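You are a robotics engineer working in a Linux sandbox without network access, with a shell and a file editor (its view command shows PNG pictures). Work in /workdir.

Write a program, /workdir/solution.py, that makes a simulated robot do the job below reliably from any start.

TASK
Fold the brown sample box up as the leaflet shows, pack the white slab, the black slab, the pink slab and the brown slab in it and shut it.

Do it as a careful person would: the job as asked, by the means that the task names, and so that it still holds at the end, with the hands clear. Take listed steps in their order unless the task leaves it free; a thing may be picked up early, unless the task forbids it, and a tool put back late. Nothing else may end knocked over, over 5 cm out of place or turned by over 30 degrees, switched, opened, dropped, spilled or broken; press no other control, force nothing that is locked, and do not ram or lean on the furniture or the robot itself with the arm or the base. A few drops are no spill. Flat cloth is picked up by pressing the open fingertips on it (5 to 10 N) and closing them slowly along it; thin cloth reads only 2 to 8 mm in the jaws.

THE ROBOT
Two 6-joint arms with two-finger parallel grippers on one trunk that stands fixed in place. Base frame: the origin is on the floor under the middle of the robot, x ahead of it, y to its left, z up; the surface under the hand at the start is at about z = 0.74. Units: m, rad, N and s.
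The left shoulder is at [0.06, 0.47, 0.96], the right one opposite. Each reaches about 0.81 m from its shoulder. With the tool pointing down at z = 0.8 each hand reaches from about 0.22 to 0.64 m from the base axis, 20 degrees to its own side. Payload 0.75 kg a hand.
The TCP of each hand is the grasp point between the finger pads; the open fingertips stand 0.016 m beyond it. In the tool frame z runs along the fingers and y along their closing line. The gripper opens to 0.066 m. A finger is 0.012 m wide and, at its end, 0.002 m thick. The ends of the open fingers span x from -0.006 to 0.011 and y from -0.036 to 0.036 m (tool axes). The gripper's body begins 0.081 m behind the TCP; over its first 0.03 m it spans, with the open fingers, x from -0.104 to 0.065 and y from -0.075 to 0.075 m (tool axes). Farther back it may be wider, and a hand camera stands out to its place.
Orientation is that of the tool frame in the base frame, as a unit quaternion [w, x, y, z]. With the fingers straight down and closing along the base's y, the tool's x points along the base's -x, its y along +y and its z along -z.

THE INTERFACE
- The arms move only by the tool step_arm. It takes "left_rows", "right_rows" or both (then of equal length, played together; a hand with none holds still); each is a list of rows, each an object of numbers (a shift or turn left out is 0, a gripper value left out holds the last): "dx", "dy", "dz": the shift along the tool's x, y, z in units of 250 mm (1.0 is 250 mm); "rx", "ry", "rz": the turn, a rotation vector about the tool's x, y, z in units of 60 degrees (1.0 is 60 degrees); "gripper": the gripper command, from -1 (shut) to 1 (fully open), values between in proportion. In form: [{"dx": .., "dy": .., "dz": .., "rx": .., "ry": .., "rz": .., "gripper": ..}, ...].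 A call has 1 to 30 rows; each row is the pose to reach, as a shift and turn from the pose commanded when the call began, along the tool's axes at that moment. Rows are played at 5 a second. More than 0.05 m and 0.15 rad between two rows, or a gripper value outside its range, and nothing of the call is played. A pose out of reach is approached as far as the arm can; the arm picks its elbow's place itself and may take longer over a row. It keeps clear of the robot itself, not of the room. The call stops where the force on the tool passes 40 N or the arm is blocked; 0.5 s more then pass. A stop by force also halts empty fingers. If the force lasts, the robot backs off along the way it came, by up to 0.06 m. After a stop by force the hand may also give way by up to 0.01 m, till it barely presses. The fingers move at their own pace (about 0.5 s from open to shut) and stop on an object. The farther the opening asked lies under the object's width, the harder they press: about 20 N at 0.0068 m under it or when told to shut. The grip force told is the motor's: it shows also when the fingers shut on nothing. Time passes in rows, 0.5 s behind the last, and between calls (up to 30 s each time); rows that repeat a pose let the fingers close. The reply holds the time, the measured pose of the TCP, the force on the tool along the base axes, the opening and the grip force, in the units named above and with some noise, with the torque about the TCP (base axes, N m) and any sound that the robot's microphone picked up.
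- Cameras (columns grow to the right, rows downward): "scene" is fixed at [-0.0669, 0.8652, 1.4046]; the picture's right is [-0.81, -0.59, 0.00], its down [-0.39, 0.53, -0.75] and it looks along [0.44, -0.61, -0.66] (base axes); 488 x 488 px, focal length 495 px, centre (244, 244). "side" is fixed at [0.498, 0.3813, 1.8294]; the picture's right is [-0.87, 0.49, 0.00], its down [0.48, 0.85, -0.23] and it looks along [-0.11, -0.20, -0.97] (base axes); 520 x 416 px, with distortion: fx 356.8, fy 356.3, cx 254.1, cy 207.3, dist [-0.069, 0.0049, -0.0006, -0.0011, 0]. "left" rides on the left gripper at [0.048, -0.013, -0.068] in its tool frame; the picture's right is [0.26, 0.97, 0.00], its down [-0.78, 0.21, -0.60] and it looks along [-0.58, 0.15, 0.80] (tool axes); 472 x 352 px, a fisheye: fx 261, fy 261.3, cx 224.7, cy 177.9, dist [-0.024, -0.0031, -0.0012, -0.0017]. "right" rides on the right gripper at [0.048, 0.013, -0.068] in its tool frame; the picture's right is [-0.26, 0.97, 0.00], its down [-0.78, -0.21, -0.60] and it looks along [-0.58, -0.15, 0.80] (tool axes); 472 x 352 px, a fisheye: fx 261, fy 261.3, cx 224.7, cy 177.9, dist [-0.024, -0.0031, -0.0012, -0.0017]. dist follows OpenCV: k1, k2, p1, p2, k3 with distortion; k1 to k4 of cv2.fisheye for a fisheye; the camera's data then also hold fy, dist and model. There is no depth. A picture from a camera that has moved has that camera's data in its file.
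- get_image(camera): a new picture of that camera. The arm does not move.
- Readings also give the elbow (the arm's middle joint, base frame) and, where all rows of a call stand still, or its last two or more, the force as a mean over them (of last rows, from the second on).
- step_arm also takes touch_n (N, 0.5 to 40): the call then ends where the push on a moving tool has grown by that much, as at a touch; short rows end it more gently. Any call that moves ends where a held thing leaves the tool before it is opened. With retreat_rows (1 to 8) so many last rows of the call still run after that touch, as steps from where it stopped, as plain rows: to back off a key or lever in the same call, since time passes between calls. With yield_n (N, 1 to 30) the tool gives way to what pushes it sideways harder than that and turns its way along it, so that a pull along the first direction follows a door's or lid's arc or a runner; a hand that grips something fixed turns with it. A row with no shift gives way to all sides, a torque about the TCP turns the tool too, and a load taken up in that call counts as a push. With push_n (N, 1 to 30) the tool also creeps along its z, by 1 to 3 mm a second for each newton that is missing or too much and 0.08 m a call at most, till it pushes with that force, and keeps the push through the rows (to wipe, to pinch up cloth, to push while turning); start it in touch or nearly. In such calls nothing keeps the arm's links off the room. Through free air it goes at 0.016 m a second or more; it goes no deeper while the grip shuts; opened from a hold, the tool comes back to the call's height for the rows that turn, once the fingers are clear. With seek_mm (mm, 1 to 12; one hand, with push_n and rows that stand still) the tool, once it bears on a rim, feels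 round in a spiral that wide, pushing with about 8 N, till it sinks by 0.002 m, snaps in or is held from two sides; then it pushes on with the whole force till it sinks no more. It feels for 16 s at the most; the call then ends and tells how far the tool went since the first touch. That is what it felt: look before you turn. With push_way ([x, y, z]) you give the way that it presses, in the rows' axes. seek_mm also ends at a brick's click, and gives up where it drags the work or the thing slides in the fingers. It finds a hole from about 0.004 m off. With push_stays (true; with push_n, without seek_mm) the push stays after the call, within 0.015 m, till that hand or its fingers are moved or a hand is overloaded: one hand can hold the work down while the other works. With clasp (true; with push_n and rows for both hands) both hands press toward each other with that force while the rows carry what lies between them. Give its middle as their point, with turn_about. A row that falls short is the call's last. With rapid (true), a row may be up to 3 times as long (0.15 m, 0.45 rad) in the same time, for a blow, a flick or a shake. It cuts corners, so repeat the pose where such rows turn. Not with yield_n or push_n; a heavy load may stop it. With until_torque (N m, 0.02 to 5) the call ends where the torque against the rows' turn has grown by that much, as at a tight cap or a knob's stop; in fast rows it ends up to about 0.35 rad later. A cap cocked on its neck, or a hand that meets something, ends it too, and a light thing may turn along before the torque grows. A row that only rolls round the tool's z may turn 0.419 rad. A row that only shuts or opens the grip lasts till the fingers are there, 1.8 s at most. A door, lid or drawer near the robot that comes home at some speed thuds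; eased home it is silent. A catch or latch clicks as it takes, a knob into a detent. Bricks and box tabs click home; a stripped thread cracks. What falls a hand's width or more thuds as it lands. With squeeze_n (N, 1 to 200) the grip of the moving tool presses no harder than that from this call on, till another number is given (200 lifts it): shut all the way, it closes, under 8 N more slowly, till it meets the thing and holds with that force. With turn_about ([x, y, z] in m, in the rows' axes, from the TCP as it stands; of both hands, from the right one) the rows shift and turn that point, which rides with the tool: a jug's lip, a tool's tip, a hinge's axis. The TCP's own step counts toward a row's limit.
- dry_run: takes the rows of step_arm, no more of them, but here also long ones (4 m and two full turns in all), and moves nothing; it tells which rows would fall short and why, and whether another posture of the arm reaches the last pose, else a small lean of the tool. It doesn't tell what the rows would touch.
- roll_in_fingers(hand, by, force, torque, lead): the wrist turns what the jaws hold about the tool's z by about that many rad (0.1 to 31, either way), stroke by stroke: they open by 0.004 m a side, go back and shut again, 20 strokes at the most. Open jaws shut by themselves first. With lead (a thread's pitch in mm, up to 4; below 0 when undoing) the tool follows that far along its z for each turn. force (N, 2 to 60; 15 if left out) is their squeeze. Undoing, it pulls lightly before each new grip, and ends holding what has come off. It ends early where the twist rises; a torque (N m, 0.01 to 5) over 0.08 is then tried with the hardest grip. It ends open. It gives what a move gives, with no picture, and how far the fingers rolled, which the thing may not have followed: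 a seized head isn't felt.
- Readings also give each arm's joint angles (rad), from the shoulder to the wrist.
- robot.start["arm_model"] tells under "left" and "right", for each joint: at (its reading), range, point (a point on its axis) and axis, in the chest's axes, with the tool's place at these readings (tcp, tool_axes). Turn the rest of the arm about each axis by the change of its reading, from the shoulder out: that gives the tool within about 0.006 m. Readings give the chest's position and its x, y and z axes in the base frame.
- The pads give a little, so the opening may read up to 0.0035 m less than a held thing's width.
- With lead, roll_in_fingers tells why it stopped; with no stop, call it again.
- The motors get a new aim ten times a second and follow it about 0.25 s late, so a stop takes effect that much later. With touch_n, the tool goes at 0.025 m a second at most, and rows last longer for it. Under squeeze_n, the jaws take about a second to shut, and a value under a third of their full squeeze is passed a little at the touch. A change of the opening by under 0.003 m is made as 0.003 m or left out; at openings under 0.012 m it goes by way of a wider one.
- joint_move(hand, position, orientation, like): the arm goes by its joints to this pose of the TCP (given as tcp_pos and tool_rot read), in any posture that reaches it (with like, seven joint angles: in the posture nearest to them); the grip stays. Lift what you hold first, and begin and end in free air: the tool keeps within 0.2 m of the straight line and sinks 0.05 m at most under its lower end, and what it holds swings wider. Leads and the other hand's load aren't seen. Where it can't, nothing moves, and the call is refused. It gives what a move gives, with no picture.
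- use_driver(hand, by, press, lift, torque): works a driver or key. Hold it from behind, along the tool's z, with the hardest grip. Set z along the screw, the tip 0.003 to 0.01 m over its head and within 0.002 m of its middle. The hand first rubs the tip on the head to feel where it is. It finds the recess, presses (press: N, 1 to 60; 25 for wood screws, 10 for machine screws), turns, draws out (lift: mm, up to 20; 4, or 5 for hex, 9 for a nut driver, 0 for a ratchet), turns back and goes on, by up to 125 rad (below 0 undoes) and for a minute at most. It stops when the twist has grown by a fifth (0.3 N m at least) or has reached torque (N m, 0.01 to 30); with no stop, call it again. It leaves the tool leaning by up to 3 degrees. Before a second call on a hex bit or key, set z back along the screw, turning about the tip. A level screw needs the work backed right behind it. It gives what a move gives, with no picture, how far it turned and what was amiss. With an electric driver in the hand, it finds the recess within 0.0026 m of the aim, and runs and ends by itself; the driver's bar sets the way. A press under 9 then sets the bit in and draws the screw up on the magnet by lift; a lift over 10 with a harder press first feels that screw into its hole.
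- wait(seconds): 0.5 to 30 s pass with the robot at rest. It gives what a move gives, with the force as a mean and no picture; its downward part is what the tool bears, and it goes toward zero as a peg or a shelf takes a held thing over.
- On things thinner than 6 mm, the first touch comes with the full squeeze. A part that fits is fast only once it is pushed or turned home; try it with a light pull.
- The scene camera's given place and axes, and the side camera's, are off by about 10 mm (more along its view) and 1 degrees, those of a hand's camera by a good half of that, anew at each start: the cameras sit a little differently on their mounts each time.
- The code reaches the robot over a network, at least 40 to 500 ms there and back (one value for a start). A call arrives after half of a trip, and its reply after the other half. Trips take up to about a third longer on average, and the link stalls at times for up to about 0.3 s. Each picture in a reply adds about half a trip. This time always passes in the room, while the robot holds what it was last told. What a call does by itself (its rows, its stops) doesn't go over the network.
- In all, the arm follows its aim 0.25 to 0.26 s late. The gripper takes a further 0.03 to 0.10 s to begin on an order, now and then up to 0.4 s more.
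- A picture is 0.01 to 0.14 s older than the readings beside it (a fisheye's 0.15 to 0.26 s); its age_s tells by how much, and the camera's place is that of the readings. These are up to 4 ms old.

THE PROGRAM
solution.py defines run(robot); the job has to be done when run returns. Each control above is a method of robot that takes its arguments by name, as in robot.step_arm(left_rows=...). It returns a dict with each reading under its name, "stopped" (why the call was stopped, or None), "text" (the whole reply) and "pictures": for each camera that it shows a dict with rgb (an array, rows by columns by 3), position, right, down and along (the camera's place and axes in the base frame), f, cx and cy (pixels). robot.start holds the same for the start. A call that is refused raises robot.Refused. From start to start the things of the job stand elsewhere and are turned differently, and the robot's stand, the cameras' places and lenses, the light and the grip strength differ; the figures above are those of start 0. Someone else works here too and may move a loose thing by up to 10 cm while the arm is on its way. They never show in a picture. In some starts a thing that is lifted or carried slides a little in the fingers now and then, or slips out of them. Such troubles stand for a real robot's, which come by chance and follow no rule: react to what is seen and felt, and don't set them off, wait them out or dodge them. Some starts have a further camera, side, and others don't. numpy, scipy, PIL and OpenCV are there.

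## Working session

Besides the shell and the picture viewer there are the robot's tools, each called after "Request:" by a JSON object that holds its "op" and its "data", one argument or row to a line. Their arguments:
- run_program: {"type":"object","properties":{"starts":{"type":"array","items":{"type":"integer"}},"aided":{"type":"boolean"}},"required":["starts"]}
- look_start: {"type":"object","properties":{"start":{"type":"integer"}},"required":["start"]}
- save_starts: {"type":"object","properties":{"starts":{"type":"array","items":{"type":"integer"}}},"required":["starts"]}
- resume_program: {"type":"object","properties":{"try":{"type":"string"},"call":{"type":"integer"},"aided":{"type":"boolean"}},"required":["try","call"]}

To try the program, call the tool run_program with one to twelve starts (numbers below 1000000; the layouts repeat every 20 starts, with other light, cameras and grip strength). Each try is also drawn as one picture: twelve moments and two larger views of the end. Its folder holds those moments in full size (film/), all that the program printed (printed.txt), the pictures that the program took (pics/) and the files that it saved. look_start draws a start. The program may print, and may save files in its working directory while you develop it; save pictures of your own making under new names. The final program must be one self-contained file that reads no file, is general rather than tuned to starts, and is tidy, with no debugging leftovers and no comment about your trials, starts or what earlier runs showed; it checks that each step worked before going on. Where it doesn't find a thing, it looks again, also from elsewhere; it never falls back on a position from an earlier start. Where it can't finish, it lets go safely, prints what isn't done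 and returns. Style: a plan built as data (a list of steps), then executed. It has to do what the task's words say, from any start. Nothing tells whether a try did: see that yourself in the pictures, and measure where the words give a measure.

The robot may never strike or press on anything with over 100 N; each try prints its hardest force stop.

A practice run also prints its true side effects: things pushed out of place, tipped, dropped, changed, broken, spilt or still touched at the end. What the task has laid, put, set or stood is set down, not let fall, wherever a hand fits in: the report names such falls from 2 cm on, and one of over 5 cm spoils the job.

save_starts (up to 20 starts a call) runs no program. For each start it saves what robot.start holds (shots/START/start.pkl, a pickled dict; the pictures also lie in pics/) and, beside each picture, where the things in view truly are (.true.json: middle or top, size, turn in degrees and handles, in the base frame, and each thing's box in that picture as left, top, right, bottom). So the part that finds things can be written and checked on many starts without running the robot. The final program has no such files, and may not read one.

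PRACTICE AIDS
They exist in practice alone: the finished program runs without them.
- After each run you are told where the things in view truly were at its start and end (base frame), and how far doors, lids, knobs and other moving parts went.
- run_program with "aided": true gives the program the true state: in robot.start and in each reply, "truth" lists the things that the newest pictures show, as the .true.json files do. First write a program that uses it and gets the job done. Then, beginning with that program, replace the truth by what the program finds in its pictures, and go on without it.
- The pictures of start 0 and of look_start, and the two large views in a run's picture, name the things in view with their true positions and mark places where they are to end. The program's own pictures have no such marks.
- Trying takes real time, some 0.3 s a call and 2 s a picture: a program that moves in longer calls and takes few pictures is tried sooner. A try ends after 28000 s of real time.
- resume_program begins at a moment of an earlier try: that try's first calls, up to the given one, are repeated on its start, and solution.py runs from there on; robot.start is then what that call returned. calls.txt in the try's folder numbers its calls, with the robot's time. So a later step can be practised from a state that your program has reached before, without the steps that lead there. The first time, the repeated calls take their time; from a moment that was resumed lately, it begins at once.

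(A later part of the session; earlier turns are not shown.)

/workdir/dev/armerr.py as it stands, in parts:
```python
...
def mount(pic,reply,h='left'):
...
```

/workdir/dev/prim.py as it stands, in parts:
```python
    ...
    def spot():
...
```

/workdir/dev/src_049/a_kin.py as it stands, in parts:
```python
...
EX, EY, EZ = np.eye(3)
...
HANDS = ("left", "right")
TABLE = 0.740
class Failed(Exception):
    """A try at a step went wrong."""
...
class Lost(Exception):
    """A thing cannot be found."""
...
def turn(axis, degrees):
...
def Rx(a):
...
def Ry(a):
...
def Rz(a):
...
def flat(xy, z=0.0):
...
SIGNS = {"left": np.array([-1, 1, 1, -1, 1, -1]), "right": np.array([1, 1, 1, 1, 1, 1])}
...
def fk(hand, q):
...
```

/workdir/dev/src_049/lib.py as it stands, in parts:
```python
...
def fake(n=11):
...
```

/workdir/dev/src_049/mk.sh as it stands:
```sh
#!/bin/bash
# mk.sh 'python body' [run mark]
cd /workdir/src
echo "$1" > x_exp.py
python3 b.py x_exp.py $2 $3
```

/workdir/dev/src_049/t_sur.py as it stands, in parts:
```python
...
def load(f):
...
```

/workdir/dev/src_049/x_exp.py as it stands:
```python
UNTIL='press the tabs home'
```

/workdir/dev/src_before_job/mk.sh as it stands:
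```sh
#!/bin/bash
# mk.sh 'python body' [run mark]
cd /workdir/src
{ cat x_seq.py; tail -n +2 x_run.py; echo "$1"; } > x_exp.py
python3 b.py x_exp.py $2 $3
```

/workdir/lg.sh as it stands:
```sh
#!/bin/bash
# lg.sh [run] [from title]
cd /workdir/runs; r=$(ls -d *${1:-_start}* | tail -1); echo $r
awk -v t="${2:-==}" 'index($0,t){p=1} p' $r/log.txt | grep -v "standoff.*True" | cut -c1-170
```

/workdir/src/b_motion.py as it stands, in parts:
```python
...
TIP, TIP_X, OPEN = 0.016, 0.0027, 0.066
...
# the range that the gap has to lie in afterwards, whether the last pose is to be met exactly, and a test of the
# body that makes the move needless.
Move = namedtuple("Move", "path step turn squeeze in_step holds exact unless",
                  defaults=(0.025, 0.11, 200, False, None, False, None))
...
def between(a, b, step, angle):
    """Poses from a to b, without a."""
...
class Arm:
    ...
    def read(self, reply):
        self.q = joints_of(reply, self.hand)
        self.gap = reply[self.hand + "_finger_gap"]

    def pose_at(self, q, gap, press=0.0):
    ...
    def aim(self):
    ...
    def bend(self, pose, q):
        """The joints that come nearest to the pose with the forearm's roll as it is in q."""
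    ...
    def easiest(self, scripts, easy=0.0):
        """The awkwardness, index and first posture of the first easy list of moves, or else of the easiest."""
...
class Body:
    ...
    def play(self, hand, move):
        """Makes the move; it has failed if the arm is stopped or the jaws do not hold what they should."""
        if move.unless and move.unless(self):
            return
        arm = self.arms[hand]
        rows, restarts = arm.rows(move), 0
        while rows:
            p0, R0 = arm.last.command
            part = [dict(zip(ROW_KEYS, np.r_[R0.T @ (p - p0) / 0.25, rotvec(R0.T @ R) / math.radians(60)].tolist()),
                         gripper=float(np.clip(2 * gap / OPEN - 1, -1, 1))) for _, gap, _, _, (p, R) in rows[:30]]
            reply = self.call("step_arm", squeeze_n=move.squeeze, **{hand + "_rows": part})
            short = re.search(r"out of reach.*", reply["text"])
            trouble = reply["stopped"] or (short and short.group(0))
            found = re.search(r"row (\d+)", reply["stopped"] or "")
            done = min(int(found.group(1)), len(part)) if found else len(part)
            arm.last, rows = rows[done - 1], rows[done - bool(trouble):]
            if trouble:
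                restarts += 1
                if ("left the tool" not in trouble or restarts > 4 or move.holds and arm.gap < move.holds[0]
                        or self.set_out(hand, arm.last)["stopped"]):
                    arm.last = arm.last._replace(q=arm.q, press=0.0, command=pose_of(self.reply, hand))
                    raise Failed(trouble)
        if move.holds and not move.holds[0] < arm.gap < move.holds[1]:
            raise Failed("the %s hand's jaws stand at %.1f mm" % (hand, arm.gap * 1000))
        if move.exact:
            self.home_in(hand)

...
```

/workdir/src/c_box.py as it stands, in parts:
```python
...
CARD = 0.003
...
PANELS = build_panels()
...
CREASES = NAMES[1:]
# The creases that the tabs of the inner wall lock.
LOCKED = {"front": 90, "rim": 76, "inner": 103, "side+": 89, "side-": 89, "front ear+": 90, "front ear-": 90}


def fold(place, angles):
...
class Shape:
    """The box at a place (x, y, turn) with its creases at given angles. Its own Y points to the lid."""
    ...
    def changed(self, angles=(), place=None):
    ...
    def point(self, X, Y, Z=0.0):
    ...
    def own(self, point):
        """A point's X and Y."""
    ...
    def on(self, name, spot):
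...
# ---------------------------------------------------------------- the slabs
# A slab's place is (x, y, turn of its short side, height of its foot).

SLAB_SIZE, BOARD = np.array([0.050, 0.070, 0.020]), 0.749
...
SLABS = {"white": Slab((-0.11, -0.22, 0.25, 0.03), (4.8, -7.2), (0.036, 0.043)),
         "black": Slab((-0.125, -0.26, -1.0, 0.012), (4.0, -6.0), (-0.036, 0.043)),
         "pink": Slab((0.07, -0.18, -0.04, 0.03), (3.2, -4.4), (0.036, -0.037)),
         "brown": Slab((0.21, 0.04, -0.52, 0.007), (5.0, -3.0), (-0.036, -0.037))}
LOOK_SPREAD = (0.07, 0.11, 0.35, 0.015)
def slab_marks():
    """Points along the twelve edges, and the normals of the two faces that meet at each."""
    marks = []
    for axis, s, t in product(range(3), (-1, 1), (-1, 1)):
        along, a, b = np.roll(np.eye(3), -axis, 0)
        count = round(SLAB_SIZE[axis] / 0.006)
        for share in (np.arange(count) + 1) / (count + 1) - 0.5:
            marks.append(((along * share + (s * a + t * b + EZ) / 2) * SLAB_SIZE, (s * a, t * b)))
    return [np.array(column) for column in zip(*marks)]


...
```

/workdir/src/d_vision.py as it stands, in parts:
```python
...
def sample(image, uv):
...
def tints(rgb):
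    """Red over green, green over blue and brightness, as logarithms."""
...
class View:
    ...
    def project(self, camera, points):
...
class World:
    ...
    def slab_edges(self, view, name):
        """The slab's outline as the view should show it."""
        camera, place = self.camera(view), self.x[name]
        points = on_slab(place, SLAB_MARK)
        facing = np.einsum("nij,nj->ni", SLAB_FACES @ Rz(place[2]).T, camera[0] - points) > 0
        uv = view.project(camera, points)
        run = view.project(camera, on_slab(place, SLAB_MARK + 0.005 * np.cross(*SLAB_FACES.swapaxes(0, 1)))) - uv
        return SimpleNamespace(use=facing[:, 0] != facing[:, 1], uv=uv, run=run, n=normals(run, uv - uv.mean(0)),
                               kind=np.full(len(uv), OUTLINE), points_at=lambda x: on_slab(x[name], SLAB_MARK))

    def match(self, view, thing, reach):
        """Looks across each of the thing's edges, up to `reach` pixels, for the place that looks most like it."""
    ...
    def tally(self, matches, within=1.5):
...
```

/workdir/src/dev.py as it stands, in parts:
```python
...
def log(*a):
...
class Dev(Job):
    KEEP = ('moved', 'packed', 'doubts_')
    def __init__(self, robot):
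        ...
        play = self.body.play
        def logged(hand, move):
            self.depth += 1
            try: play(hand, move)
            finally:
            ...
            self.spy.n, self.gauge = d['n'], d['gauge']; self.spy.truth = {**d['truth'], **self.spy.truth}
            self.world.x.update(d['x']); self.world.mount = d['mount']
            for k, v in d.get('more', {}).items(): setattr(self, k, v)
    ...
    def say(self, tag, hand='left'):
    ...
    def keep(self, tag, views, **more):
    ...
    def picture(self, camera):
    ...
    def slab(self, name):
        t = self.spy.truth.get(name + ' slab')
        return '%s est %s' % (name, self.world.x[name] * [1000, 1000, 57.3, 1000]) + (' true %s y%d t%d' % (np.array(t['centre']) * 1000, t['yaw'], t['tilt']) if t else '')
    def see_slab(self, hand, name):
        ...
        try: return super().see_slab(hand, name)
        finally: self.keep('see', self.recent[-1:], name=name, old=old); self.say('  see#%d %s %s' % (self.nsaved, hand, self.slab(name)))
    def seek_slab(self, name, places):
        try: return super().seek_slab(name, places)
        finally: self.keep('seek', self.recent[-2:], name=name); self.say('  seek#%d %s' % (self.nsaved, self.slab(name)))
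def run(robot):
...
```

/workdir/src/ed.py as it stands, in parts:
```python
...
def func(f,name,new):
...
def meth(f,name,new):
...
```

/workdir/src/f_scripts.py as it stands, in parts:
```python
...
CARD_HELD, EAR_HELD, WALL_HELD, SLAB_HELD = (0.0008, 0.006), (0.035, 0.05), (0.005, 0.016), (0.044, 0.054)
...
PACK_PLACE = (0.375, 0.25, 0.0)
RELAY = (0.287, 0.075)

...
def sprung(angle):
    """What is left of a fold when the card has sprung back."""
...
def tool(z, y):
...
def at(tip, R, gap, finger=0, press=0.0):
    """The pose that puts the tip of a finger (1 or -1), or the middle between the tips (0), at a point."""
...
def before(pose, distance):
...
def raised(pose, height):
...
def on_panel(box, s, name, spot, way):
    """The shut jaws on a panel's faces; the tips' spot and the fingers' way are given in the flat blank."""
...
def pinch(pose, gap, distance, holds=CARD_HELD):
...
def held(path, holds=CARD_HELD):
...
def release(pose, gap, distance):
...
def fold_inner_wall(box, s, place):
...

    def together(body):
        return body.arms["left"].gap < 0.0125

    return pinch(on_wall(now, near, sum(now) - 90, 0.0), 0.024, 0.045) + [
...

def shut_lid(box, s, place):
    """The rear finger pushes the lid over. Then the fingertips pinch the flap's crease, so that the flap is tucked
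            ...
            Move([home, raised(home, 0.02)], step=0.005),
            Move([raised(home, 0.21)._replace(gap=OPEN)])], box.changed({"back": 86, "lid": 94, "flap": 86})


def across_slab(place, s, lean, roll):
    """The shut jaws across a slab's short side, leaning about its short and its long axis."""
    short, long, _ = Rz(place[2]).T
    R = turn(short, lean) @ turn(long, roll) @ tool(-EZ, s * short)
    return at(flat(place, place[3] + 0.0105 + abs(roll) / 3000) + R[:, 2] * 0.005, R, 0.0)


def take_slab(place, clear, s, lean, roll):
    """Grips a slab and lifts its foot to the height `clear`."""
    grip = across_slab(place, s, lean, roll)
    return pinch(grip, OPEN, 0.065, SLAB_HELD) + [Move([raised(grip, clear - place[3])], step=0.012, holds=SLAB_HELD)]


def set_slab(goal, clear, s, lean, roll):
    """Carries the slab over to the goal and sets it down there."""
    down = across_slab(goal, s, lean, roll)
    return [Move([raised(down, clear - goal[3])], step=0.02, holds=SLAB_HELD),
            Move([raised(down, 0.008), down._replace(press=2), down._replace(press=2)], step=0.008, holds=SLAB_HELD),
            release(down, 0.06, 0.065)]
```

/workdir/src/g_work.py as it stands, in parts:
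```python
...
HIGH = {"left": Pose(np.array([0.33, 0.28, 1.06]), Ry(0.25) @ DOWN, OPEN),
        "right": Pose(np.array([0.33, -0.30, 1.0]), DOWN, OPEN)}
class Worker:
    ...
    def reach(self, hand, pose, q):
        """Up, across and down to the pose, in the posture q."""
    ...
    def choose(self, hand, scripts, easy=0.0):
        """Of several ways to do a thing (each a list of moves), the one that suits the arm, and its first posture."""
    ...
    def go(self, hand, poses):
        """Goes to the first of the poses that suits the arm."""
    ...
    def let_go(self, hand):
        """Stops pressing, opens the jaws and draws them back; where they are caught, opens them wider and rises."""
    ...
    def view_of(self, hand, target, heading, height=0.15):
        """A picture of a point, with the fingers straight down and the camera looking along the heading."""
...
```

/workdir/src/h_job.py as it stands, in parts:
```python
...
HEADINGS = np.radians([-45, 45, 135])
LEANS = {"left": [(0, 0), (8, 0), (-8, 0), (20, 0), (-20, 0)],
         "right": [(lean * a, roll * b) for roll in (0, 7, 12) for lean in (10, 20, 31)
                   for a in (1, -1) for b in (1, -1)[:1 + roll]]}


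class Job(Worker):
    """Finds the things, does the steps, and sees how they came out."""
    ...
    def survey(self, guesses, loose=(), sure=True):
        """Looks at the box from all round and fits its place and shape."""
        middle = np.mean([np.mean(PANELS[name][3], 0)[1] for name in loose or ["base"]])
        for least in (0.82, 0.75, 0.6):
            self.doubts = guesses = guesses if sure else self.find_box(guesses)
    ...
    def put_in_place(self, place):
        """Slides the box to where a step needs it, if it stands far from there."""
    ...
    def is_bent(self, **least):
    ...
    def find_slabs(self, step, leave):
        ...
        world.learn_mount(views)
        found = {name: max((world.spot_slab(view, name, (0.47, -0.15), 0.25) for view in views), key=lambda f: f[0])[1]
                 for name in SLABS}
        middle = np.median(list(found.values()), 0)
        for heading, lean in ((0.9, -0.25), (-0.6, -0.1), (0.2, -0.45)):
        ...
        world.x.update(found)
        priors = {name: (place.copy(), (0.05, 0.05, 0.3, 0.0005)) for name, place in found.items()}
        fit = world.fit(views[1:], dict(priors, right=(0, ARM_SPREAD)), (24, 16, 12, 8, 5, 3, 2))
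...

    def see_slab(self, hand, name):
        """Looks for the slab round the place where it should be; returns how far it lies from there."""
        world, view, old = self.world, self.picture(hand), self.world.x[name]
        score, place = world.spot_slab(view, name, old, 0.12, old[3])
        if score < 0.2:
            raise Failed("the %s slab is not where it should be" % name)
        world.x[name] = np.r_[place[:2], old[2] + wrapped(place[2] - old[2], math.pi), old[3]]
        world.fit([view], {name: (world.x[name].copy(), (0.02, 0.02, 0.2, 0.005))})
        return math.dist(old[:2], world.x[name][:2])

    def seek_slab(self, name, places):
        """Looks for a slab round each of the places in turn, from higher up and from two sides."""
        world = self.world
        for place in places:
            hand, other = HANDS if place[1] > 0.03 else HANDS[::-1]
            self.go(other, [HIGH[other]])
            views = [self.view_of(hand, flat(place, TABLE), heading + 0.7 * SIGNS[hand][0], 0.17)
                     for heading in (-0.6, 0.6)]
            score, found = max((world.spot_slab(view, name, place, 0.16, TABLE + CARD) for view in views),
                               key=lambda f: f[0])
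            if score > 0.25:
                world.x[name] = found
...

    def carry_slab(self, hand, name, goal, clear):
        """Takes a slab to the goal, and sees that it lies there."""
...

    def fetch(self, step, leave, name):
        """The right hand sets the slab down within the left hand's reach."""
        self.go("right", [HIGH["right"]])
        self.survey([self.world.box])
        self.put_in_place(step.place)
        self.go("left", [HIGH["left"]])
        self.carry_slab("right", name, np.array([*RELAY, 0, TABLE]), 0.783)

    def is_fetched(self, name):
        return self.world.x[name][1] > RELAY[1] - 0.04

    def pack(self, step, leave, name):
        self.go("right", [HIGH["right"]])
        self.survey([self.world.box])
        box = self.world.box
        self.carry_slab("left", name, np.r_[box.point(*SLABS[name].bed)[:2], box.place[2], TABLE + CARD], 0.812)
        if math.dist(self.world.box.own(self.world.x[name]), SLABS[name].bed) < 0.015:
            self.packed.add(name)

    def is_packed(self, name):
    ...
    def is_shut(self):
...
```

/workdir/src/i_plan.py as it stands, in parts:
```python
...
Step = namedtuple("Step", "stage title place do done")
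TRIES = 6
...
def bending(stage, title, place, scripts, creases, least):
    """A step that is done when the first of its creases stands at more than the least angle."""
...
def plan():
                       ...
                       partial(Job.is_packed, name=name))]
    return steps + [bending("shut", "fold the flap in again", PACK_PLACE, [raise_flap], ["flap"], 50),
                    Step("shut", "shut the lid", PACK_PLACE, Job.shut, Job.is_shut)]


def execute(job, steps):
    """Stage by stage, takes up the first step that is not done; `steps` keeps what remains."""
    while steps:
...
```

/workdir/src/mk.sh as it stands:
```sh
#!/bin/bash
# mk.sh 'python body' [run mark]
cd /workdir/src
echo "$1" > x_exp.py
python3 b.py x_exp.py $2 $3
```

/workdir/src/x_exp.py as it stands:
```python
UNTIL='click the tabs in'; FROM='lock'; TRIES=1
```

View /workdir/pics/tmp.png

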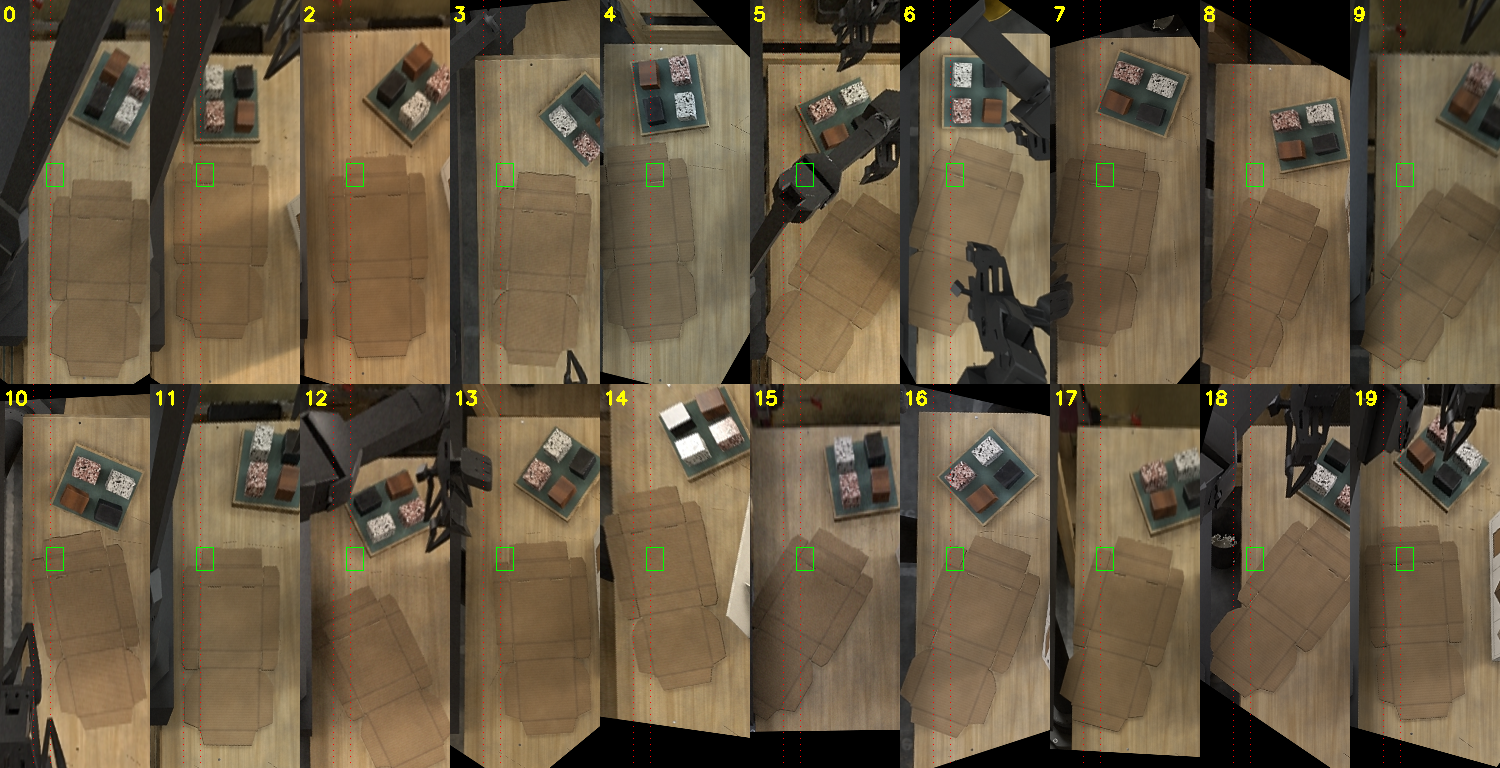

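```bash
cd /workdir; ./lg.sh 070_start11 "find the slabs" | cut -c1-150 | grep -v "^  \. " | head -70; cd src; python3 - <<'E'
import pickle,numpy as np
np.set_printoptions(precision=1,suppress=True,linewidth=200)
exec(open('lib.py').read())
for r in ('070_start11','070_start4','070_start2'):
  J=pickle.load(open(f'/workdir/runs/{r}/joints.pkl','rb'))
  for i,j in enumerate(J):
    if ('fetch' in j[2] or 'pack' in j[2]) and j[5]==2:
        print(r,j[0],j[2],[(((fk(j[0],k[7])[0]-fk(j[0],k[3])[0])*1000)[2].round(1),k[10][2].round()) for k in J[i-1:i+2]])
E
```

```text
070_start11
== find the slabs (mark 595, 1424 s)
   white est [ 463.  -209.9   11.1  749.1] true [ 456. -212.  759.] y10 t0
   black est [ 558.5 -195.9    6.5  748.4] true [ 545. -199.  759.] y5 t0
   pink est [ 446.2 -104.5    7.8  749.3] true [ 441. -108.  759.] y7 t0
   brown est [538.2 -89.3  12.8 749.2] true [530. -95. 759.] y12 t0
== fetch the white slab (mark 615, 1452 s)
  survey#57 q0.90  d[ 1  1 -1]  | box 383,240 y1 
  see#58 right white est [ 460.3 -210.8   11.1  751.5] true [ 456. -212.  759.] y10 t0 | box 383,240 y1 
  see#59 right white est [286.5  76.    0.  744.5] true [286.  72. 750.] y-1 t0 | box 383,240 y1 
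== pack the white slab (mark 641, 1492 s)
  survey#60 q0.90  d[ 0  1 -1]  | box 383,240 y1 
  see#61 left white est [283.5  74.1  -0.8 740.2] true [286.  72. 750.] y-1 t0 | box 383,240 y1 
  see#62 left white est [414.2 290.1   0.5 742.6] true [419. 286. 753.] y0 t0 | box 383,240 y1 
== fetch the black slab (mark 665, 1532 s)
  survey#63 q0.88  d[ 0  1 -1] W-+6 | box 383,240 y1 
  see#64 right black est [ 548.6 -198.8    6.1  749.8] true [ 545. -199.  759.] y5 t0 | box 383,240 y1 
  see#65 right black est [286.6  76.2   0.3 743.1] true [285.  71. 750.] y-1 t0 | box 383,240 y1 
== pack the black slab (mark 691, 1572 s)
  survey#66 q0.90  d[ 1  1 -1]  | box 383,240 y1 
  see#67 left black est [283.6  73.2  -0.8 737.4] true [285.  71. 750.] y-1 t0 | box 383,240 y1 
  see#68 left black est [341.5 289.8   0.8 740.7] true [345. 287. 753.] y0 t0 | box 383,240 y1 
== fetch the pink slab (mark 715, 1609 s)
  survey#69 q0.90  d[ 0  2 -1]  | box 383,240 y1 
  see#70 right pink est [ 443.8 -105.9    8.   751.8] true [ 441. -108.  759.] y7 t0 | box 383,240 y1 
  see#71 right pink est [287.7  74.4  -0.2 743.2] true [286.  71. 750.] y-1 t0 | box 383,240 y1 
== pack the pink slab (mark 738, 1645 s)
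  survey#72 q0.90  d[ 0  1 -1]  | box 383,240 y1 
  see#73 left pink est [283.5  74.   -0.8 738.7] true [286.  71. 750.] y-1 t0 | box 383,240 y1 
  see#74 left pink est [415.7 209.3   1.  742.1] true [419. 205. 753.] y1 t0 | box 383,240 y1 
== fetch the brown slab (mark 761, 1681 s)
  survey#75 q0.89  d[ 0  1 -1]  | box 383,240 y1 
  see#76 right brown est [533.5 -90.4  12.9 748.9] true [530. -95. 759.] y12 t0 | box 383,240 y1 
  STOP@786 stopped in row 2 (right hand): the force on the tool passed its limit at 42 N (the readings are from after the
  seek#77 brown est [279.7  73.3  -0.5 737.7] true [281.  70. 750.] y-1 t0 | box 383,240 y1 
  FAILED stopped in row 2 (right hand): the force on the tool passed its limit at 42 N (the readings are from after the stop); the commanded pose is n
== pack the brown slab (mark 797, 1733 s)
  survey#78 q0.89  d[ 1  1 -1]  | box 383,240 y1 
  see#79 left brown est [279.1  73.   -0.4 738.2] true [281.  70. 750.] y-1 t0 | box 383,240 y1 
  see#80 left brown est [342.4 209.6   0.6 742.8] true [347. 206. 753.] y0 t0 | box 383,240 y1 
== shut the lid (mark 821, 1769 s)
  survey#81 q0.92 B25 L-1 FL61 d[-1  1 -1]  | box 383,240 y1 
  survey#83 q0.91 B85 L105 FL80 d[-1  1  0] L+11 FL-5 BE+-9 BE--9 | box 383,241 y0 
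== shut the lid (mark 854, 1855 s)
  survey#84 q0.92 B87 L95 FL30 d[-1  3  0] FL-56 BE+-7 BE--7 | box 383,241 y0 
  survey#86 q0.94 B85 L96 FL45 d[-2  1  0] FL-41 BE+-10 BE--9 | box 383,241 y0 
== fold the flap in again (mark 888, 1919 s)
  STOP@892 stopped in row 5 (left hand): the force on the tool passed its limit at 55 N (the readings are from after the 
  find#88 [-2.7  3.4 -2.6] | box 384,241 y1 
  survey#89 q0.83  d[ 1  5 -1] FL-24 BE+-7 BE--6 | box 384,241 y1 
  FAILED stopped in row 5 (left hand): the force on the tool passed its limit at 55 N (the readings are from after the stop); the commanded pose is no
end | box 384,241 y1 
070_start11 right fetch the white slab [(np.float64(-3.7), np.float64(-0.0)), (np.float64(5.5), np.float64(14.0)), (np.float64(0.6), np.float64(-5.0))]
070_start11 left pack the white slab [(np.float64(-1.7), np.float64(-3.0)), (np.float64(1.3), np.float64(14.0)), (np.float64(-1.7), np.float64(-9.0))]
070_start11 right fetch the black slab [(np.float64(-3.6), np.float64(0.0)), (np.float64(1.9), np.float64(12.0)), (np.float64(0.8), np.float64(-4.0))]
070_start11 left pack the black slab [(np.float64(-1.9), np.float64(-7.0)), (np.float64(-1.9), np.float64(4.0)), (np.float64(-1.8), np.float64(-8.0))]
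070_start11 right fetch the pink slab [(np.float64(-2.5), np.float64(-0.0)), (np.float64(5.1), np.float64(15.0)), (np.float64(-1.2), np.float64(-4.0))]
070_start11 left pack the pink slab [(np.float64(-3.8), np.float64(-0.0)), (np.float64(-1.7), np.float64(8.0)), (np.float64(-2.3), np.float64(-8.0))]
070_start11 right fetch the brown slab [(np.float64(-5.9), np.float64(1.0)), (np.float64(3.8), np.float64(15.0)), (np.float64(0.0), np.float64(1.0))]
070_start11 left pack the brown slab [(np.float64(-1.6), np.float64(-6.0)), (np.float64(-2.3), np.float64(8.0)), (np.float64(-2.5), np.float64(-8.0))]
070_start4 right fetch the white slab [(np.float64(-2.7), np.float64(0.0)), (np.float64(3.4), np.float64(15.0)), (np.float64(-1.3), np.float64(-5.0))]
070_start4 left pack the white slab [(np.float64(-2.4), np.float64(-7.0)), (np.float64(2.9), np.float64(20.0)), (np.float64(-0.9), np.float64(-10.0))]
070_start4 right fetch the black slab [(np.float64(-2.9), np.float64(2.0)), (np.float64(1.6), np.float64(9.0)), (np.float64(-0.1), np.float64(-5.0))]
070_start4 left pack the black slab [(np.float64(-1.9), np.float64(-7.0)), (np.float64(-2.0), np.float64(4.0)), (np.float64(-1.5), np.float64(-10.0))]
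070_start4 right fetch the pink slab [(np.float64(-5.1), np.float64(2.0)), (np.float64(1.5), np.float64(12.0)), (np.float64(-2.8), np.float64(-6.0))]
070_start4 left pack the pink slab [(np.float64(-3.0), np.float64(-2.0)), (np.float64(-0.9), np.float64(10.0)), (np.float64(-2.0), np.float64(-8.0))]
070_start4 right fetch the brown slab [(np.float64(-1.7), np.float64(1.0)), (np.float64(-0.1), np.float64(8.0)), (np.float64(-2.0), np.float64(-5.0))]
070_start4 left pack the brown slab [(np.float64(0.9), np.float64(-4.0)), (np.float64(-0.2), np.float64(10.0)), (np.float64(1.0), np.float64(-9.0))]
070_start2 right fetch the white slab [(np.float64(-1.9), np.float64(0.0)), (np.float64(5.8), np.float64(15.0)), (np.float64(-1.1), np.float64(-8.0))]
070_start2 left pack the white slab [(np.float64(-0.2), np.float64(-4.0)), (np.float64(1.3), np.float64(12.0)), (np.float64(0.8), np.float64(-7.0))]
070_start2 right fetch the black slab [(np.float64(-3.3), np.float64(0.0)), (np.float64(2.7), np.float64(13.0)), (np.float64(-0.8), np.float64(-4.0))]
070_start2 left pack the black slab [(np.float64(-2.8), np.float64(-6.0)), (np.float64(-3.1), np.float64(4.0)), (np.float64(-2.3), np.float64(-8.0))]
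070_start2 right fetch the pink slab [(np.float64(-3.4), np.float64(0.0)), (np.float64(3.8), np.float64(14.0)), (np.float64(-2.3), np.float64(-5.0))]
070_start2 left pack the pink slab [(np.float64(-0.8), np.float64(-2.0)), (np.float64(-0.9), np.float64(7.0)), (np.float64(-2.0), np.float64(-8.0))]
070_start2 right fetch the brown slab [(np.float64(-1.5), np.float64(2.0)), (np.float64(2.2), np.float64(8.0)), (np.float64(0.4), np.float64(-5.0))]
070_start2 left pack the brown slab [(np.float64(-2.4), np.float64(-4.0)), (np.float64(-2.7), np.float64(8.0)), (np.float64(-2.5), np.float64(-7.0))]
```

```bash
cd /workdir; cp -r src /workdir/src_072
cat src/a_kin.py | sed -n 1,75p; ./e.sh <<'E'
sub('c_box.py',"# A slab's place is (x, y, turn of its short side, height of its foot).","# A slab's place is its middle (x, y, z), the turn of its short side, and its tilts about its short and long sides.")
sub('c_box.py',"(s * a + t * b + EZ) / 2)","(s * a + t * b) / 2)")
func('c_box.py','on_slab','''def lying(spot, foot, heading=0.0):
    return np.r_[spot[:2], foot + SLAB_SIZE[2] / 2, heading, 0, 0]


def slab_axes(place):
    return Rz(place[3]) @ Rx(place[4]) @ Ry(place[5])


def on_slab(place, points):
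    return points @ slab_axes(place).T + place[:3]


def foot_of(place):
    return place[2] - np.abs(slab_axes(place)[2]) @ SLAB_SIZE / 2


def is_level(place):
    return abs(slab_axes(place)[2, 2]) > 0.98
''')
sub('d_vision.py',"SLAB_FACES @ Rz(place[2]).T","SLAB_FACES @ slab_axes(place).T")
meth('d_vision.py','spot_slab','''    def likeness(self, view, name, grid):
        """For points on a level grid: how much each looks like the slab, how much like any stone, and if it shows."""
        camera = self.camera(view)
        uv = view.project(camera, grid).astype(np.float32)
        top = cv2.remap(cv2.GaussianBlur(view.rgb, (0, 0), 1), uv[..., 0], uv[..., 1], cv2.INTER_LINEAR)
        free = sample(view.free(self.mount.get(view.name)), uv) * ((grid - camera[0]) @ camera[1][:, 2] > 0)
        tint, light = tints(cv2.GaussianBlur(top, (0, 0), 2)) - view.wood, tints(top)[..., 2]
        grain = np.abs(light - cv2.GaussianBlur(light, (0, 0), 1.5))
        speckle = cv2.medianBlur(np.uint8(grain.clip(0, 1) * 255), 7) / 255
        look = np.dstack([tint, np.minimum(speckle, 0.03)])
        alike = np.exp(-0.5 * np.sum(((look - SLABS[name].look) / LOOK_SPREAD) ** 2, 2))
        stone = np.clip(tint[..., :2] @ SLABS[name].apart, 0, 1) * (tint[..., 2] > SLABS[name].look[2] - 0.6)
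        return np.array([alike, np.maximum(alike, stone), np.ones_like(free)]) * free

    def spot_slab(self, views, name, near, span):
        """How well the best level place within `span` of a given one fits the slab's look and size, and that place."""
        cell = 0.002
        steps = np.arange(-span - 0.05, span + 0.05, cell)
        grid = np.dstack(np.meshgrid(near[0] + steps, near[1] + steps, [near[2] + SLAB_SIZE[2] / 2])).astype(float)
        alike, stone, shown = sum(self.likeness(view, name, grid) for view in views)
        alike, stone = np.array([alike * (grid[..., 0] > 0.24), stone]) / np.maximum(shown, 1)
        spots, best = np.dstack(np.meshgrid(*[np.arange(-30, 31) * cell] * 2)), (-1, None)
        for heading in near[3] + np.radians(np.arange(-90, 90, 7.5)):
            beyond = np.max(np.abs(spots @ Rz(heading)[:2, :2]) - SLAB_SIZE[:2] / 2, 2)
            inside, ring = beyond < -0.002, (beyond > 0.004) & (beyond < 0.016)
            score = (cv2.filter2D(alike, -1, inside / inside.sum())
                     - cv2.filter2D(stone, -1, ring / ring.sum()))[25:-25, 25:-25]
            row, column = np.unravel_index(score.argmax(), score.shape)
            if score[row, column] > best[0]:
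                best = (score[row, column], np.r_[grid[row + 25, column + 25, :2], near[2], heading, 0, 0])
        return best

    def locate_slab(self, views, name, near):
        """Finds a slab round a place, however it has come to lie; says whether it was seen."""
        def refined(place, tilting):
            self.x[name] = place
            for view in views:
                view.wobble = np.zeros(6)
            fit = self.fit(views, {name: (place.copy(), (0.02, 0.02, 0.015, 0.3, tilting, tilting))}, (16, 10, 6, 3, 2))
            return fit.score - 3 * len(views) * (tilting > 0.1), fit.share, self.x[name]

        score, place = max((self.spot_slab(views, name, lying(near, foot), 0.16)
                            for foot in (TABLE, BOARD, BOARD + SLAB_SIZE[2])), key=lambda found: found[0])
        if score < 0.15:
            return False
        tilts = [(pitch, 0) for pitch in (-0.9, -0.4, 0, 0.4, 0.9, 1.57)] + [(0, -0.4), (0, 0.4)]
        _, share, self.x[name] = max(
            [refined(place + (0, 0, 0, quarter, 0, 0), 0.001) for quarter in (0, math.pi / 2)]
            + [refined(place + (0, 0, 0, quarter, *tilt), 0.3) for quarter in (0, math.pi / 2) for tilt in tilts],
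            key=lambda found: found[0])
        return share > 0.5
''')
func('f_scripts.py','across_slab','''def across_slab(place, s, lean, roll):
    """The shut jaws across a slab's short side, leaning about its short and its long axis."""
    short, long, up = (slab_axes(place) * np.sign([1, *slab_axes(place)[2, [2, 2]]])).T
    R = turn(short, lean) @ turn(long, roll) @ tool(-up, s * short)
    return at(place[:3] + up * (0.001 + abs(roll) / 3000) + R[:, 2] * 0.005, R, 0.0)
''')
sub('f_scripts.py',"raised(grip, clear - place[3])","raised(grip, max(0.005, clear - foot_of(place)))")
func('f_scripts.py','set_slab','''def set_slab(goal, clear, s, lean, roll):
    """Carries the slab over to the goal and lowers it bit by bit till it is borne."""
    def borne(body):
        return body.reply[body.working + "_wrist_force"][2] > 7

    down = across_slab(goal, s, lean, roll)
    return [Move([raised(down, clear - foot_of(goal))], step=0.02, holds=SLAB_HELD),
            Move([raised(down, 0.010)], step=0.008, holds=SLAB_HELD),
            *[Move([raised(down, height)], unless=borne) for height in (0.006, 0.003, 0.0, -0.003)],
            release(raised(down, 0.005), 0.06, 0.065)]
''')
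sub('f_scripts.py','''    def borne(body):
        return body.reply[body.working + "_wrist_force"][2] > 7
''','''    def borne(arm):
        return arm.force[2] > 7
''')
sub('f_scripts.py','''    def together(body):
        return body.arms["left"].gap < 0.0125
''','''    def together(arm):
        return arm.gap < 0.0125
''')
sub('b_motion.py','''        if move.unless and move.unless(self):
            return
        arm = self.arms[hand]
''','''        arm = self.arms[hand]
        if move.unless and move.unless(arm):
            return
''')
sub('b_motion.py',"# body that makes the move needless.","# arm's readings that makes the move needless.")
sub('b_motion.py','''        self.gap = reply[self.hand + "_finger_gap"]
''','''        self.gap, self.force = reply[self.hand + "_finger_gap"], reply[self.hand + "_wrist_force"]
''')
sub('f_scripts.py',"RELAY = (0.287, 0.075)","RELAY = lying((0.312, 0.08), TABLE)")
sub('f_scripts.py','''def shut_lid(box, s, place):''','''def lay_lid_back(box, s, place):
    """Takes a lid that has sprung open by its flap and lays it back, which folds the flap anew."""
    names = ("back", "lid", "flap")
    now, rest = [box.angles[name] for name in names], (14, 20, sprung(120))

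    def grips(start, end):
        return [on_panel(box.changed(zip(names, angles)), s, "flap", (0, 0.353), (0, -1))
                for angles in np.linspace(start, end, 9)]

    keys = [now, (3, now[1], 110 - now[1]), (0, 8, 120), np.add(rest, (0, 0, 6))]
    moves = pinch(grips(now, now)[0], 0.04, 0.04) + [held(grips(a, b)) for a, b in zip(keys, keys[1:])]
    return moves + [release(moves[-1].path[-1], 0.03, 0.04)], box.changed(zip(names, rest))


def press_lid(box, s, place):
    pose = at(box.point(0, -0.06, 0.056), tool(-EZ, s * box.way(1, 0)), OPEN)
    return [Move([before(pose, 0.06), pose], step=0.006), Move([pose._replace(press=10)] * 3),
            Move([pose, raised(pose, 0.02)], step=0.005), Move([raised(pose, 0.21)])], box.changed(SHUT)


def shut_lid(box, s, place):''')
sub('f_scripts.py','''box.changed({"back": 86, "lid": 94, "flap": 86})''','''box.changed(SHUT)''')
sub('c_box.py','''"front ear+": 90, "front ear-": 90}
''','''"front ear+": 90, "front ear-": 90}
SHUT = {"back": 87, "lid": 94, "flap": 86, "back ear+": 88, "back ear-": 88}
''')

# ---- job
sub('h_job.py','''LEANS = {"left": [(0, 0), (8, 0), (-8, 0), (20, 0), (-20, 0)],
         "right": [(lean * a, roll * b) for roll in (0, 7, 12) for lean in (10, 20, 31)
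                   for a in (1, -1) for b in (1, -1)[:1 + roll]]}
''','''# How the hand may lean on a slab, in the box and outside it; and how high each hand carries a slab's foot.
BED_LEANS = [(lean, 0) for lean in (0, 8, -8, 20, -20)]
LEANS = [(lean * a, roll * b) for leans in ((10, 20, 31), (42,)) for roll in (0, 7, 12) for lean in leans
         for a in (1, -1) for b in (1, -1)[:1 + roll]]
CLEAR = {"left": 0.809, "right": 0.783}
''')
sub('h_job.py','''        middle = np.mean([np.mean(PANELS[name][3], 0)[1] for name in loose or ["base"]])
''','''        middle = np.mean([guesses[0].own(guesses[0].on(name, np.mean(PANELS[name][3], 0)))[1]
                          for name in loose or ["base"]])
''')
sub('h_job.py','''        found = {name: max((world.spot_slab(view, name, (0.47, -0.15), 0.25) for view in views), key=lambda f: f[0])[1]
                 for name in SLABS}
''','''        found = {name: max((world.spot_slab([view], name, lying((0.47, -0.15), BOARD), 0.25) for view in views),
                           key=lambda spot: spot[0])[1] for name in SLABS}
''')
sub('h_job.py',"(0.05, 0.05, 0.3, 0.0005)","(0.05, 0.05, 0.0005, 0.3, 0.001, 0.001)")
meth('h_job.py','see_slab','''    def see_slab(self, hand, name):
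        """From just above: sees that the slab is near where it should be; returns how far it lies from there."""
        world, views, old = self.world, [self.picture(hand)], self.world.x[name]
        score, place = world.spot_slab(views, name, old, 0.025) if is_level(old) else (1, old)
        world.x[name] = np.r_[place[:4], old[4:]]
        fit = world.fit(views, {name: (world.x[name].copy(), (0.02, 0.02, 0.003, 0.2, 0.001, 0.001))})
        if score < 0.15 or fit.share < 0.5:
            world.x[name] = old
            raise Failed("the %s slab is not where it should be" % name)
        return math.dist(old[:2], world.x[name][:2])
''')
meth('h_job.py','seek_slab','''    def seek_slab(self, name, places):
        """Looks for a slab round each of the places in turn, from higher up and from three sides."""
        for place in places:
            hand, other = HANDS if place[1] > 0.03 else HANDS[::-1]
            self.go(other, [HIGH[other]])
            views = [self.view_of(hand, flat(place, TABLE), heading + 0.7 * SIGNS[hand][0], 0.17)
                     for heading in (-0.9, 0.0, 0.9)]
            if self.world.locate_slab(views, name, place):
                return
        raise Lost("the %s slab is not to be seen" % name)
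''')
meth('h_job.py','carry_slab','''    def carry_slab(self, hand, name, goal, leans):
        """Takes a slab to the goal, and sees that it lies there."""
        world, arm, origin = self.world, self.arms[hand], self.world.x[name]
        if not is_level(origin):
            leans = sorted(leans, key=lambda lean: max(across_slab(end, 1, *lean).R[2, 2] for end in (origin, goal)))
        grips = [(goal + (0, 0, 0, half, 0, 0), dict(clear=CLEAR[hand], s=s, lean=lean, roll=roll))
                 for lean, roll in leans for s in (1, -1) for half in (0, math.pi)]
        index, q = self.choose(hand, (take_slab(origin, **way) + set_slab(end, **way) for end, way in grips), 1.2)
        end, way = grips[index]
        try:
            self.reach(hand, take_slab(origin, **way)[0].path[0], q)
            if self.see_slab(hand, name) > 0.015:
                return self.carry_slab(hand, name, goal, leans)
            origin = world.x[name]
            try:
                for move in take_slab(origin, **way) + set_slab(end, **way):
                    self.body.play(hand, move)
            except Failed:
                if SLAB_HELD[0] < arm.gap < SLAB_HELD[1]:
                    self.play(hand, [Move([raised(arm.aim, 0.02)])] + set_slab(origin, **way))
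                else:
                    self.let_go(hand)
                raise
            world.x[name] = end
            self.see_slab(hand, name)
        except Failed:
            self.seek_slab(name, [arm.aim.p, origin, goal])
            raise
''')
meth('h_job.py','fetch','''    def fetch(self, step, leave, name):
        """Sets the slab down level in front of the box: with the right hand, unless it is already on the left."""
        self.go("right", [HIGH["right"]])
        self.survey([self.world.box])
        hand, other = HANDS if self.world.x[name][1] > 0.03 else HANDS[::-1]
        if hand == "right":
            self.put_in_place(step.place)
        self.go(other, [HIGH[other]])
        self.carry_slab(hand, name, RELAY, LEANS)
''')
meth('h_job.py','is_fetched','''    def is_fetched(self, name):
        place = self.world.x[name]
        return is_level(place) and place[0] > 0.28 and place[1] > 0.03
''')
meth('h_job.py','pack','''    def pack(self, step, leave, name):
        self.go("right", [HIGH["right"]])
        self.survey([self.world.box])
        box = self.world.box
        self.carry_slab("left", name, lying(box.point(*SLABS[name].bed), TABLE + CARD, box.place[2]), BED_LEANS)
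        if math.dist(box.own(self.world.x[name]), SLABS[name].bed) < 0.015:
            self.packed.add(name)
''')
meth('h_job.py','shut','''    # ------------------------------------------------------------ shutting

    def shut(self, step, leave):
        self.survey([self.world.box], ["back", "lid", "flap"])
        self.bend(step, leave, [shut_lid], ["back", "lid"], {"back": 48, "lid": 52, "flap": 22})
''')
meth('h_job.py','is_shut','''    def is_shut(self, least=160):
        back, lid = (self.world.box.angles[name] for name in ("back", "lid"))
        return back > 75 and back + lid > least

    def can_shut(self):
        """Whether the wings will pass over the back ears, and the flap is folded enough to be tucked in."""
        return self.is_shut() or self.world.box.angles["lid"] < 40 and self.is_bent(flap=50)
''')
sub('i_plan.py','''    return steps + [bending("shut", "fold the flap in again", PACK_PLACE, [raise_flap], ["flap"], 50),
                    Step("shut", "shut the lid", PACK_PLACE, Job.shut, Job.is_shut)]''','''    return steps + [
        Step("shut", "lay the lid back", PACK_PLACE,
             partial(Job.bend, scripts=[lay_lid_back], loose=["back", "lid", "flap"]), Job.can_shut),
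        Step("shut", "shut the lid", PACK_PLACE, Job.shut, Job.is_shut),
        Step("shut", "press the lid home", PACK_PLACE, partial(Job.bend, scripts=[press_lid], loose=["back", "lid"]),
             partial(Job.is_shut, least=177))]''')
sub('dev.py',"self.world.x[name] * [1000, 1000, 57.3, 1000])","self.world.x[name] * [1000, 1000, 1000, 57.3, 57.3, 57.3])")
sub('dev.py',"self.keep('seek', self.recent[-2:], name=name)","self.keep('seek', self.recent[-3:], name=name, places=places)")
sub('dev.py',"self.world.x.update(d['x']);","self.world.x.update({k: lying(v, v[3], v[2]) if k in SLABS and len(v) == 4 else v for k, v in d['x'].items()});")
sub('dev.py',"KEEP = ('moved', 'packed', 'doubts_')","KEEP = ('moved', 'packed')")
sub('dev.py',"self.keep('see', self.recent[-1:], name=name, old=old); self.say('  see#%d %s %s' % (self.nsaved, hand, self.slab(name)))","self.keep('see', self.recent[-1:], name=name, old=old); self.say('  see#%d %s %s q%.2f' % (self.nsaved, hand, self.slab(name), self.world.tally([self.world.match(self.recent[-1], name, 2)]).share))")
E
cat src/t_job.py
```

```text
"""Folds the sample box as its leaflet shows, packs the four slabs and shuts the lid.

The left hand does the folding; the right hand brings each slab within its reach. The job is a list of steps (PLAN).
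Each step is a script of moves, worked out from a model of the box that is fitted to the hand camera's pictures, and
each is checked in new pictures before the next begins. Lengths are in m; the angles of creases are in degrees.
"""
import math
import re
from collections import Counter, namedtuple
from functools import partial
from itertools import product
from types import SimpleNamespace

import cv2
import numpy as np
from scipy.ndimage import gaussian_filter1d, minimum_filter1d
from scipy.optimize import least_squares
from scipy.spatial.transform import Rotation

EX, EY, EZ = np.eye(3)
NONE = np.zeros(3)
HANDS = ("left", "right")
TABLE = 0.740


class Failed(Exception):
    """A try at a step went wrong."""


class NoRoom(Failed):
    """The arm cannot do a thing where the thing stands."""


class Lost(Exception):
    """A thing cannot be found."""


# ---------------------------------------------------------------- geometry

def rot(v):
    return Rotation.from_rotvec(v).as_matrix()


def rotvec(R):
    return Rotation.from_matrix(R).as_rotvec()


def turn(axis, degrees):
    return rot(np.asarray(axis, float) * math.radians(degrees))


def Rx(a):
    c, s = math.cos(a), math.sin(a)
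    return np.array([[1, 0, 0], [0, c, -s], [0, s, c]])


def Ry(a):
    c, s = math.cos(a), math.sin(a)
    return np.array([[c, 0, s], [0, 1, 0], [-s, 0, c]])


def Rz(a):
    c, s = math.cos(a), math.sin(a)
    return np.array([[c, -s, 0], [s, c, 0], [0, 0, 1]])


def unit(v):
    return np.asarray(v, float) / np.linalg.norm(v)


def flat(xy, z=0.0):
    return np.array([xy[0], xy[1], z])


def wrapped(angle, period=2 * math.pi):
# kinematic check of the whole job with a blind stand-in robot
from lib import *
import json,glob
from multiprocessing import Pool
def one(n):
    rng=np.random.default_rng(n); out=[]
    T={t['name']:t for f in glob.glob(f'../shots/{n%20}/pics/*.true.json') for t in json.load(open(f))['things']}; b=T['brown sample box']
    W=fake(n%20); W.world.x['left']=rng.normal(size=11)*ARM_SPREAD*[.1,.7,.7,1,1,1,.1,.1,.5,1,1]
    W.world.box=W.world.box.changed(place=np.array((*b['centre'][:2],np.radians(b['yaw'])))+rng.normal(size=3)*[.008,.008,.02])
    W.picture=lambda c:None; W.look_closely=lambda:True; W.see_slab=lambda h,n:0
    def settle(v,g,l): W.world.box=g[0].changed(place=g[0].place+rng.normal(size=3)*[.003,.003,.02]); return Fit(1,1)
    W.world.settle=settle
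    for k in SLABS: W.world.x[k]=np.array([*T[k+' slab']['centre'][:2],np.radians(T[k+' slab']['yaw']),BOARD])
    t=time.time(); steps=plan()
    try: W.go('right',[HIGH['right']]); execute(W,steps); return n,'ok',W.rows,round(time.time()-t)
    except (Failed,Lost) as e: return n,str(e)
if __name__=='__main__':
    for r in Pool(2).map(one,map(int,sys.argv[1:])): print(r)
```

```bash
cd /workdir/src; sed -i "s/W.world.x\[k\]=np.array(\[\*T\[k+' slab'\]\['centre'\]\[:2\],np.radians(T\[k+' slab'\]\['yaw'\]),BOARD\])/W.world.x[k]=lying(T[k+' slab']['centre'],BOARD,np.radians(T[k+' slab']['yaw']))/" t_job.py; time python3 t_job.py 3 9 14 18 12 4 2>&1 | tail -20; cat > t_lay.py <<'E'
from lib import *
W=fake(11); A={**{n:0 for n in CREASES},**LOCKED,'back ear+':82,'back ear-':82,'wing+':91,'wing-':91}
for st in ((48,52,22),(48,54,50),(60,70,40),(30,45,30),(25,0,40)):
  b=Shape(PACK_PLACE,{**A,**dict(zip(('back','lid','flap'),st))})
  print(st,W.arms['left'].easiest([lay_lid_back(b,s,None)[0] for s in (1,-1)]))
b=Shape(PACK_PLACE,{**A,'back':14,'lid':20,'flap':60}); print(W.arms['left'].easiest([shut_lid(b,s,None)[0] for s in (1,-1)]),W.arms['left'].easiest([press_lid(b,s,None)[0] for s in (1,-1)]))
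E
python3 t_lay.py
```

```text
(3, 'ok', 2676, 7)
(9, 'ok', 2754, 7)
(14, 'ok', 2712, 7)
(18, 'ok', 2500, 7)
(12, 'ok', 2689, 7)
(4, 'ok', 2735, 6)
(48, 52, 22) (np.float64(0.27085595747485375), 1, array([-0.7,  0.2,  1.5,  0.4,  1.8, -0.7]))
(48, 54, 50) (np.float64(1.210982936441668), 1, array([-0.9,  0.5,  1.4,  0.7,  2.1, -0.8]))
(60, 70, 40) (inf, None, None)
(30, 45, 30) (np.float64(0.2708559574748538), 1, array([-0.3, -0.1,  1.8,  0.2,  1.5, -0.4]))
(25, 0, 40) (np.float64(0.2708559574748521), 1, array([ 0.6,  0.2,  1.9, -0.4,  1.3,  0.7]))
(np.float64(0.33519054454726693), 0, array([ 0.2, -0. ,  2.1,  0. ,  1.1,  0.2])) (np.float64(0.08393861377697556), 0, array([-0.7,  0.4,  1.7,  0. ,  1.1,  0.8]))
real	0m20.444s
user	0m39.345s
sys	0m0.198s
```

```bash
cd /workdir/src; cat > x_drop.txt <<'E'
UNTIL='pack the brown slab'; FROM='white'; TRIES=7
import random
_init=Dev.__init__
def init(self, robot):
    _init(self, robot); play=self.body.play; rng=random.Random(SEED)
    def dropping(hand, move):
        a=self.arms[hand]
        if move.step==0.02 and move.holds==SLAB_HELD and DROPS[hand]:
            f=DROPS[hand].pop(0)
            if f:
                mid=between(a.aim, move.path[0], .005, .05); mid=mid[int(f*len(mid))]
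                play(hand, Move([mid, mid._replace(gap=OPEN), mid._replace(gap=OPEN)], step=.02)); log('  DROP at', mid.p*1000); raise Failed('dropped')
        play(hand, move)
    self.body.play=dropping
Dev.__init__=init; SEED=1
E
./mk.sh "$(cat x_drop.txt)
DROPS={'right':[.2,0,.15,0,.1,0,.2,0],'left':[.3,0,0,.42,0,0,.55,0,0,.7,0,0]}" 070_start13 641
```

```text
070_start13 call 641
```

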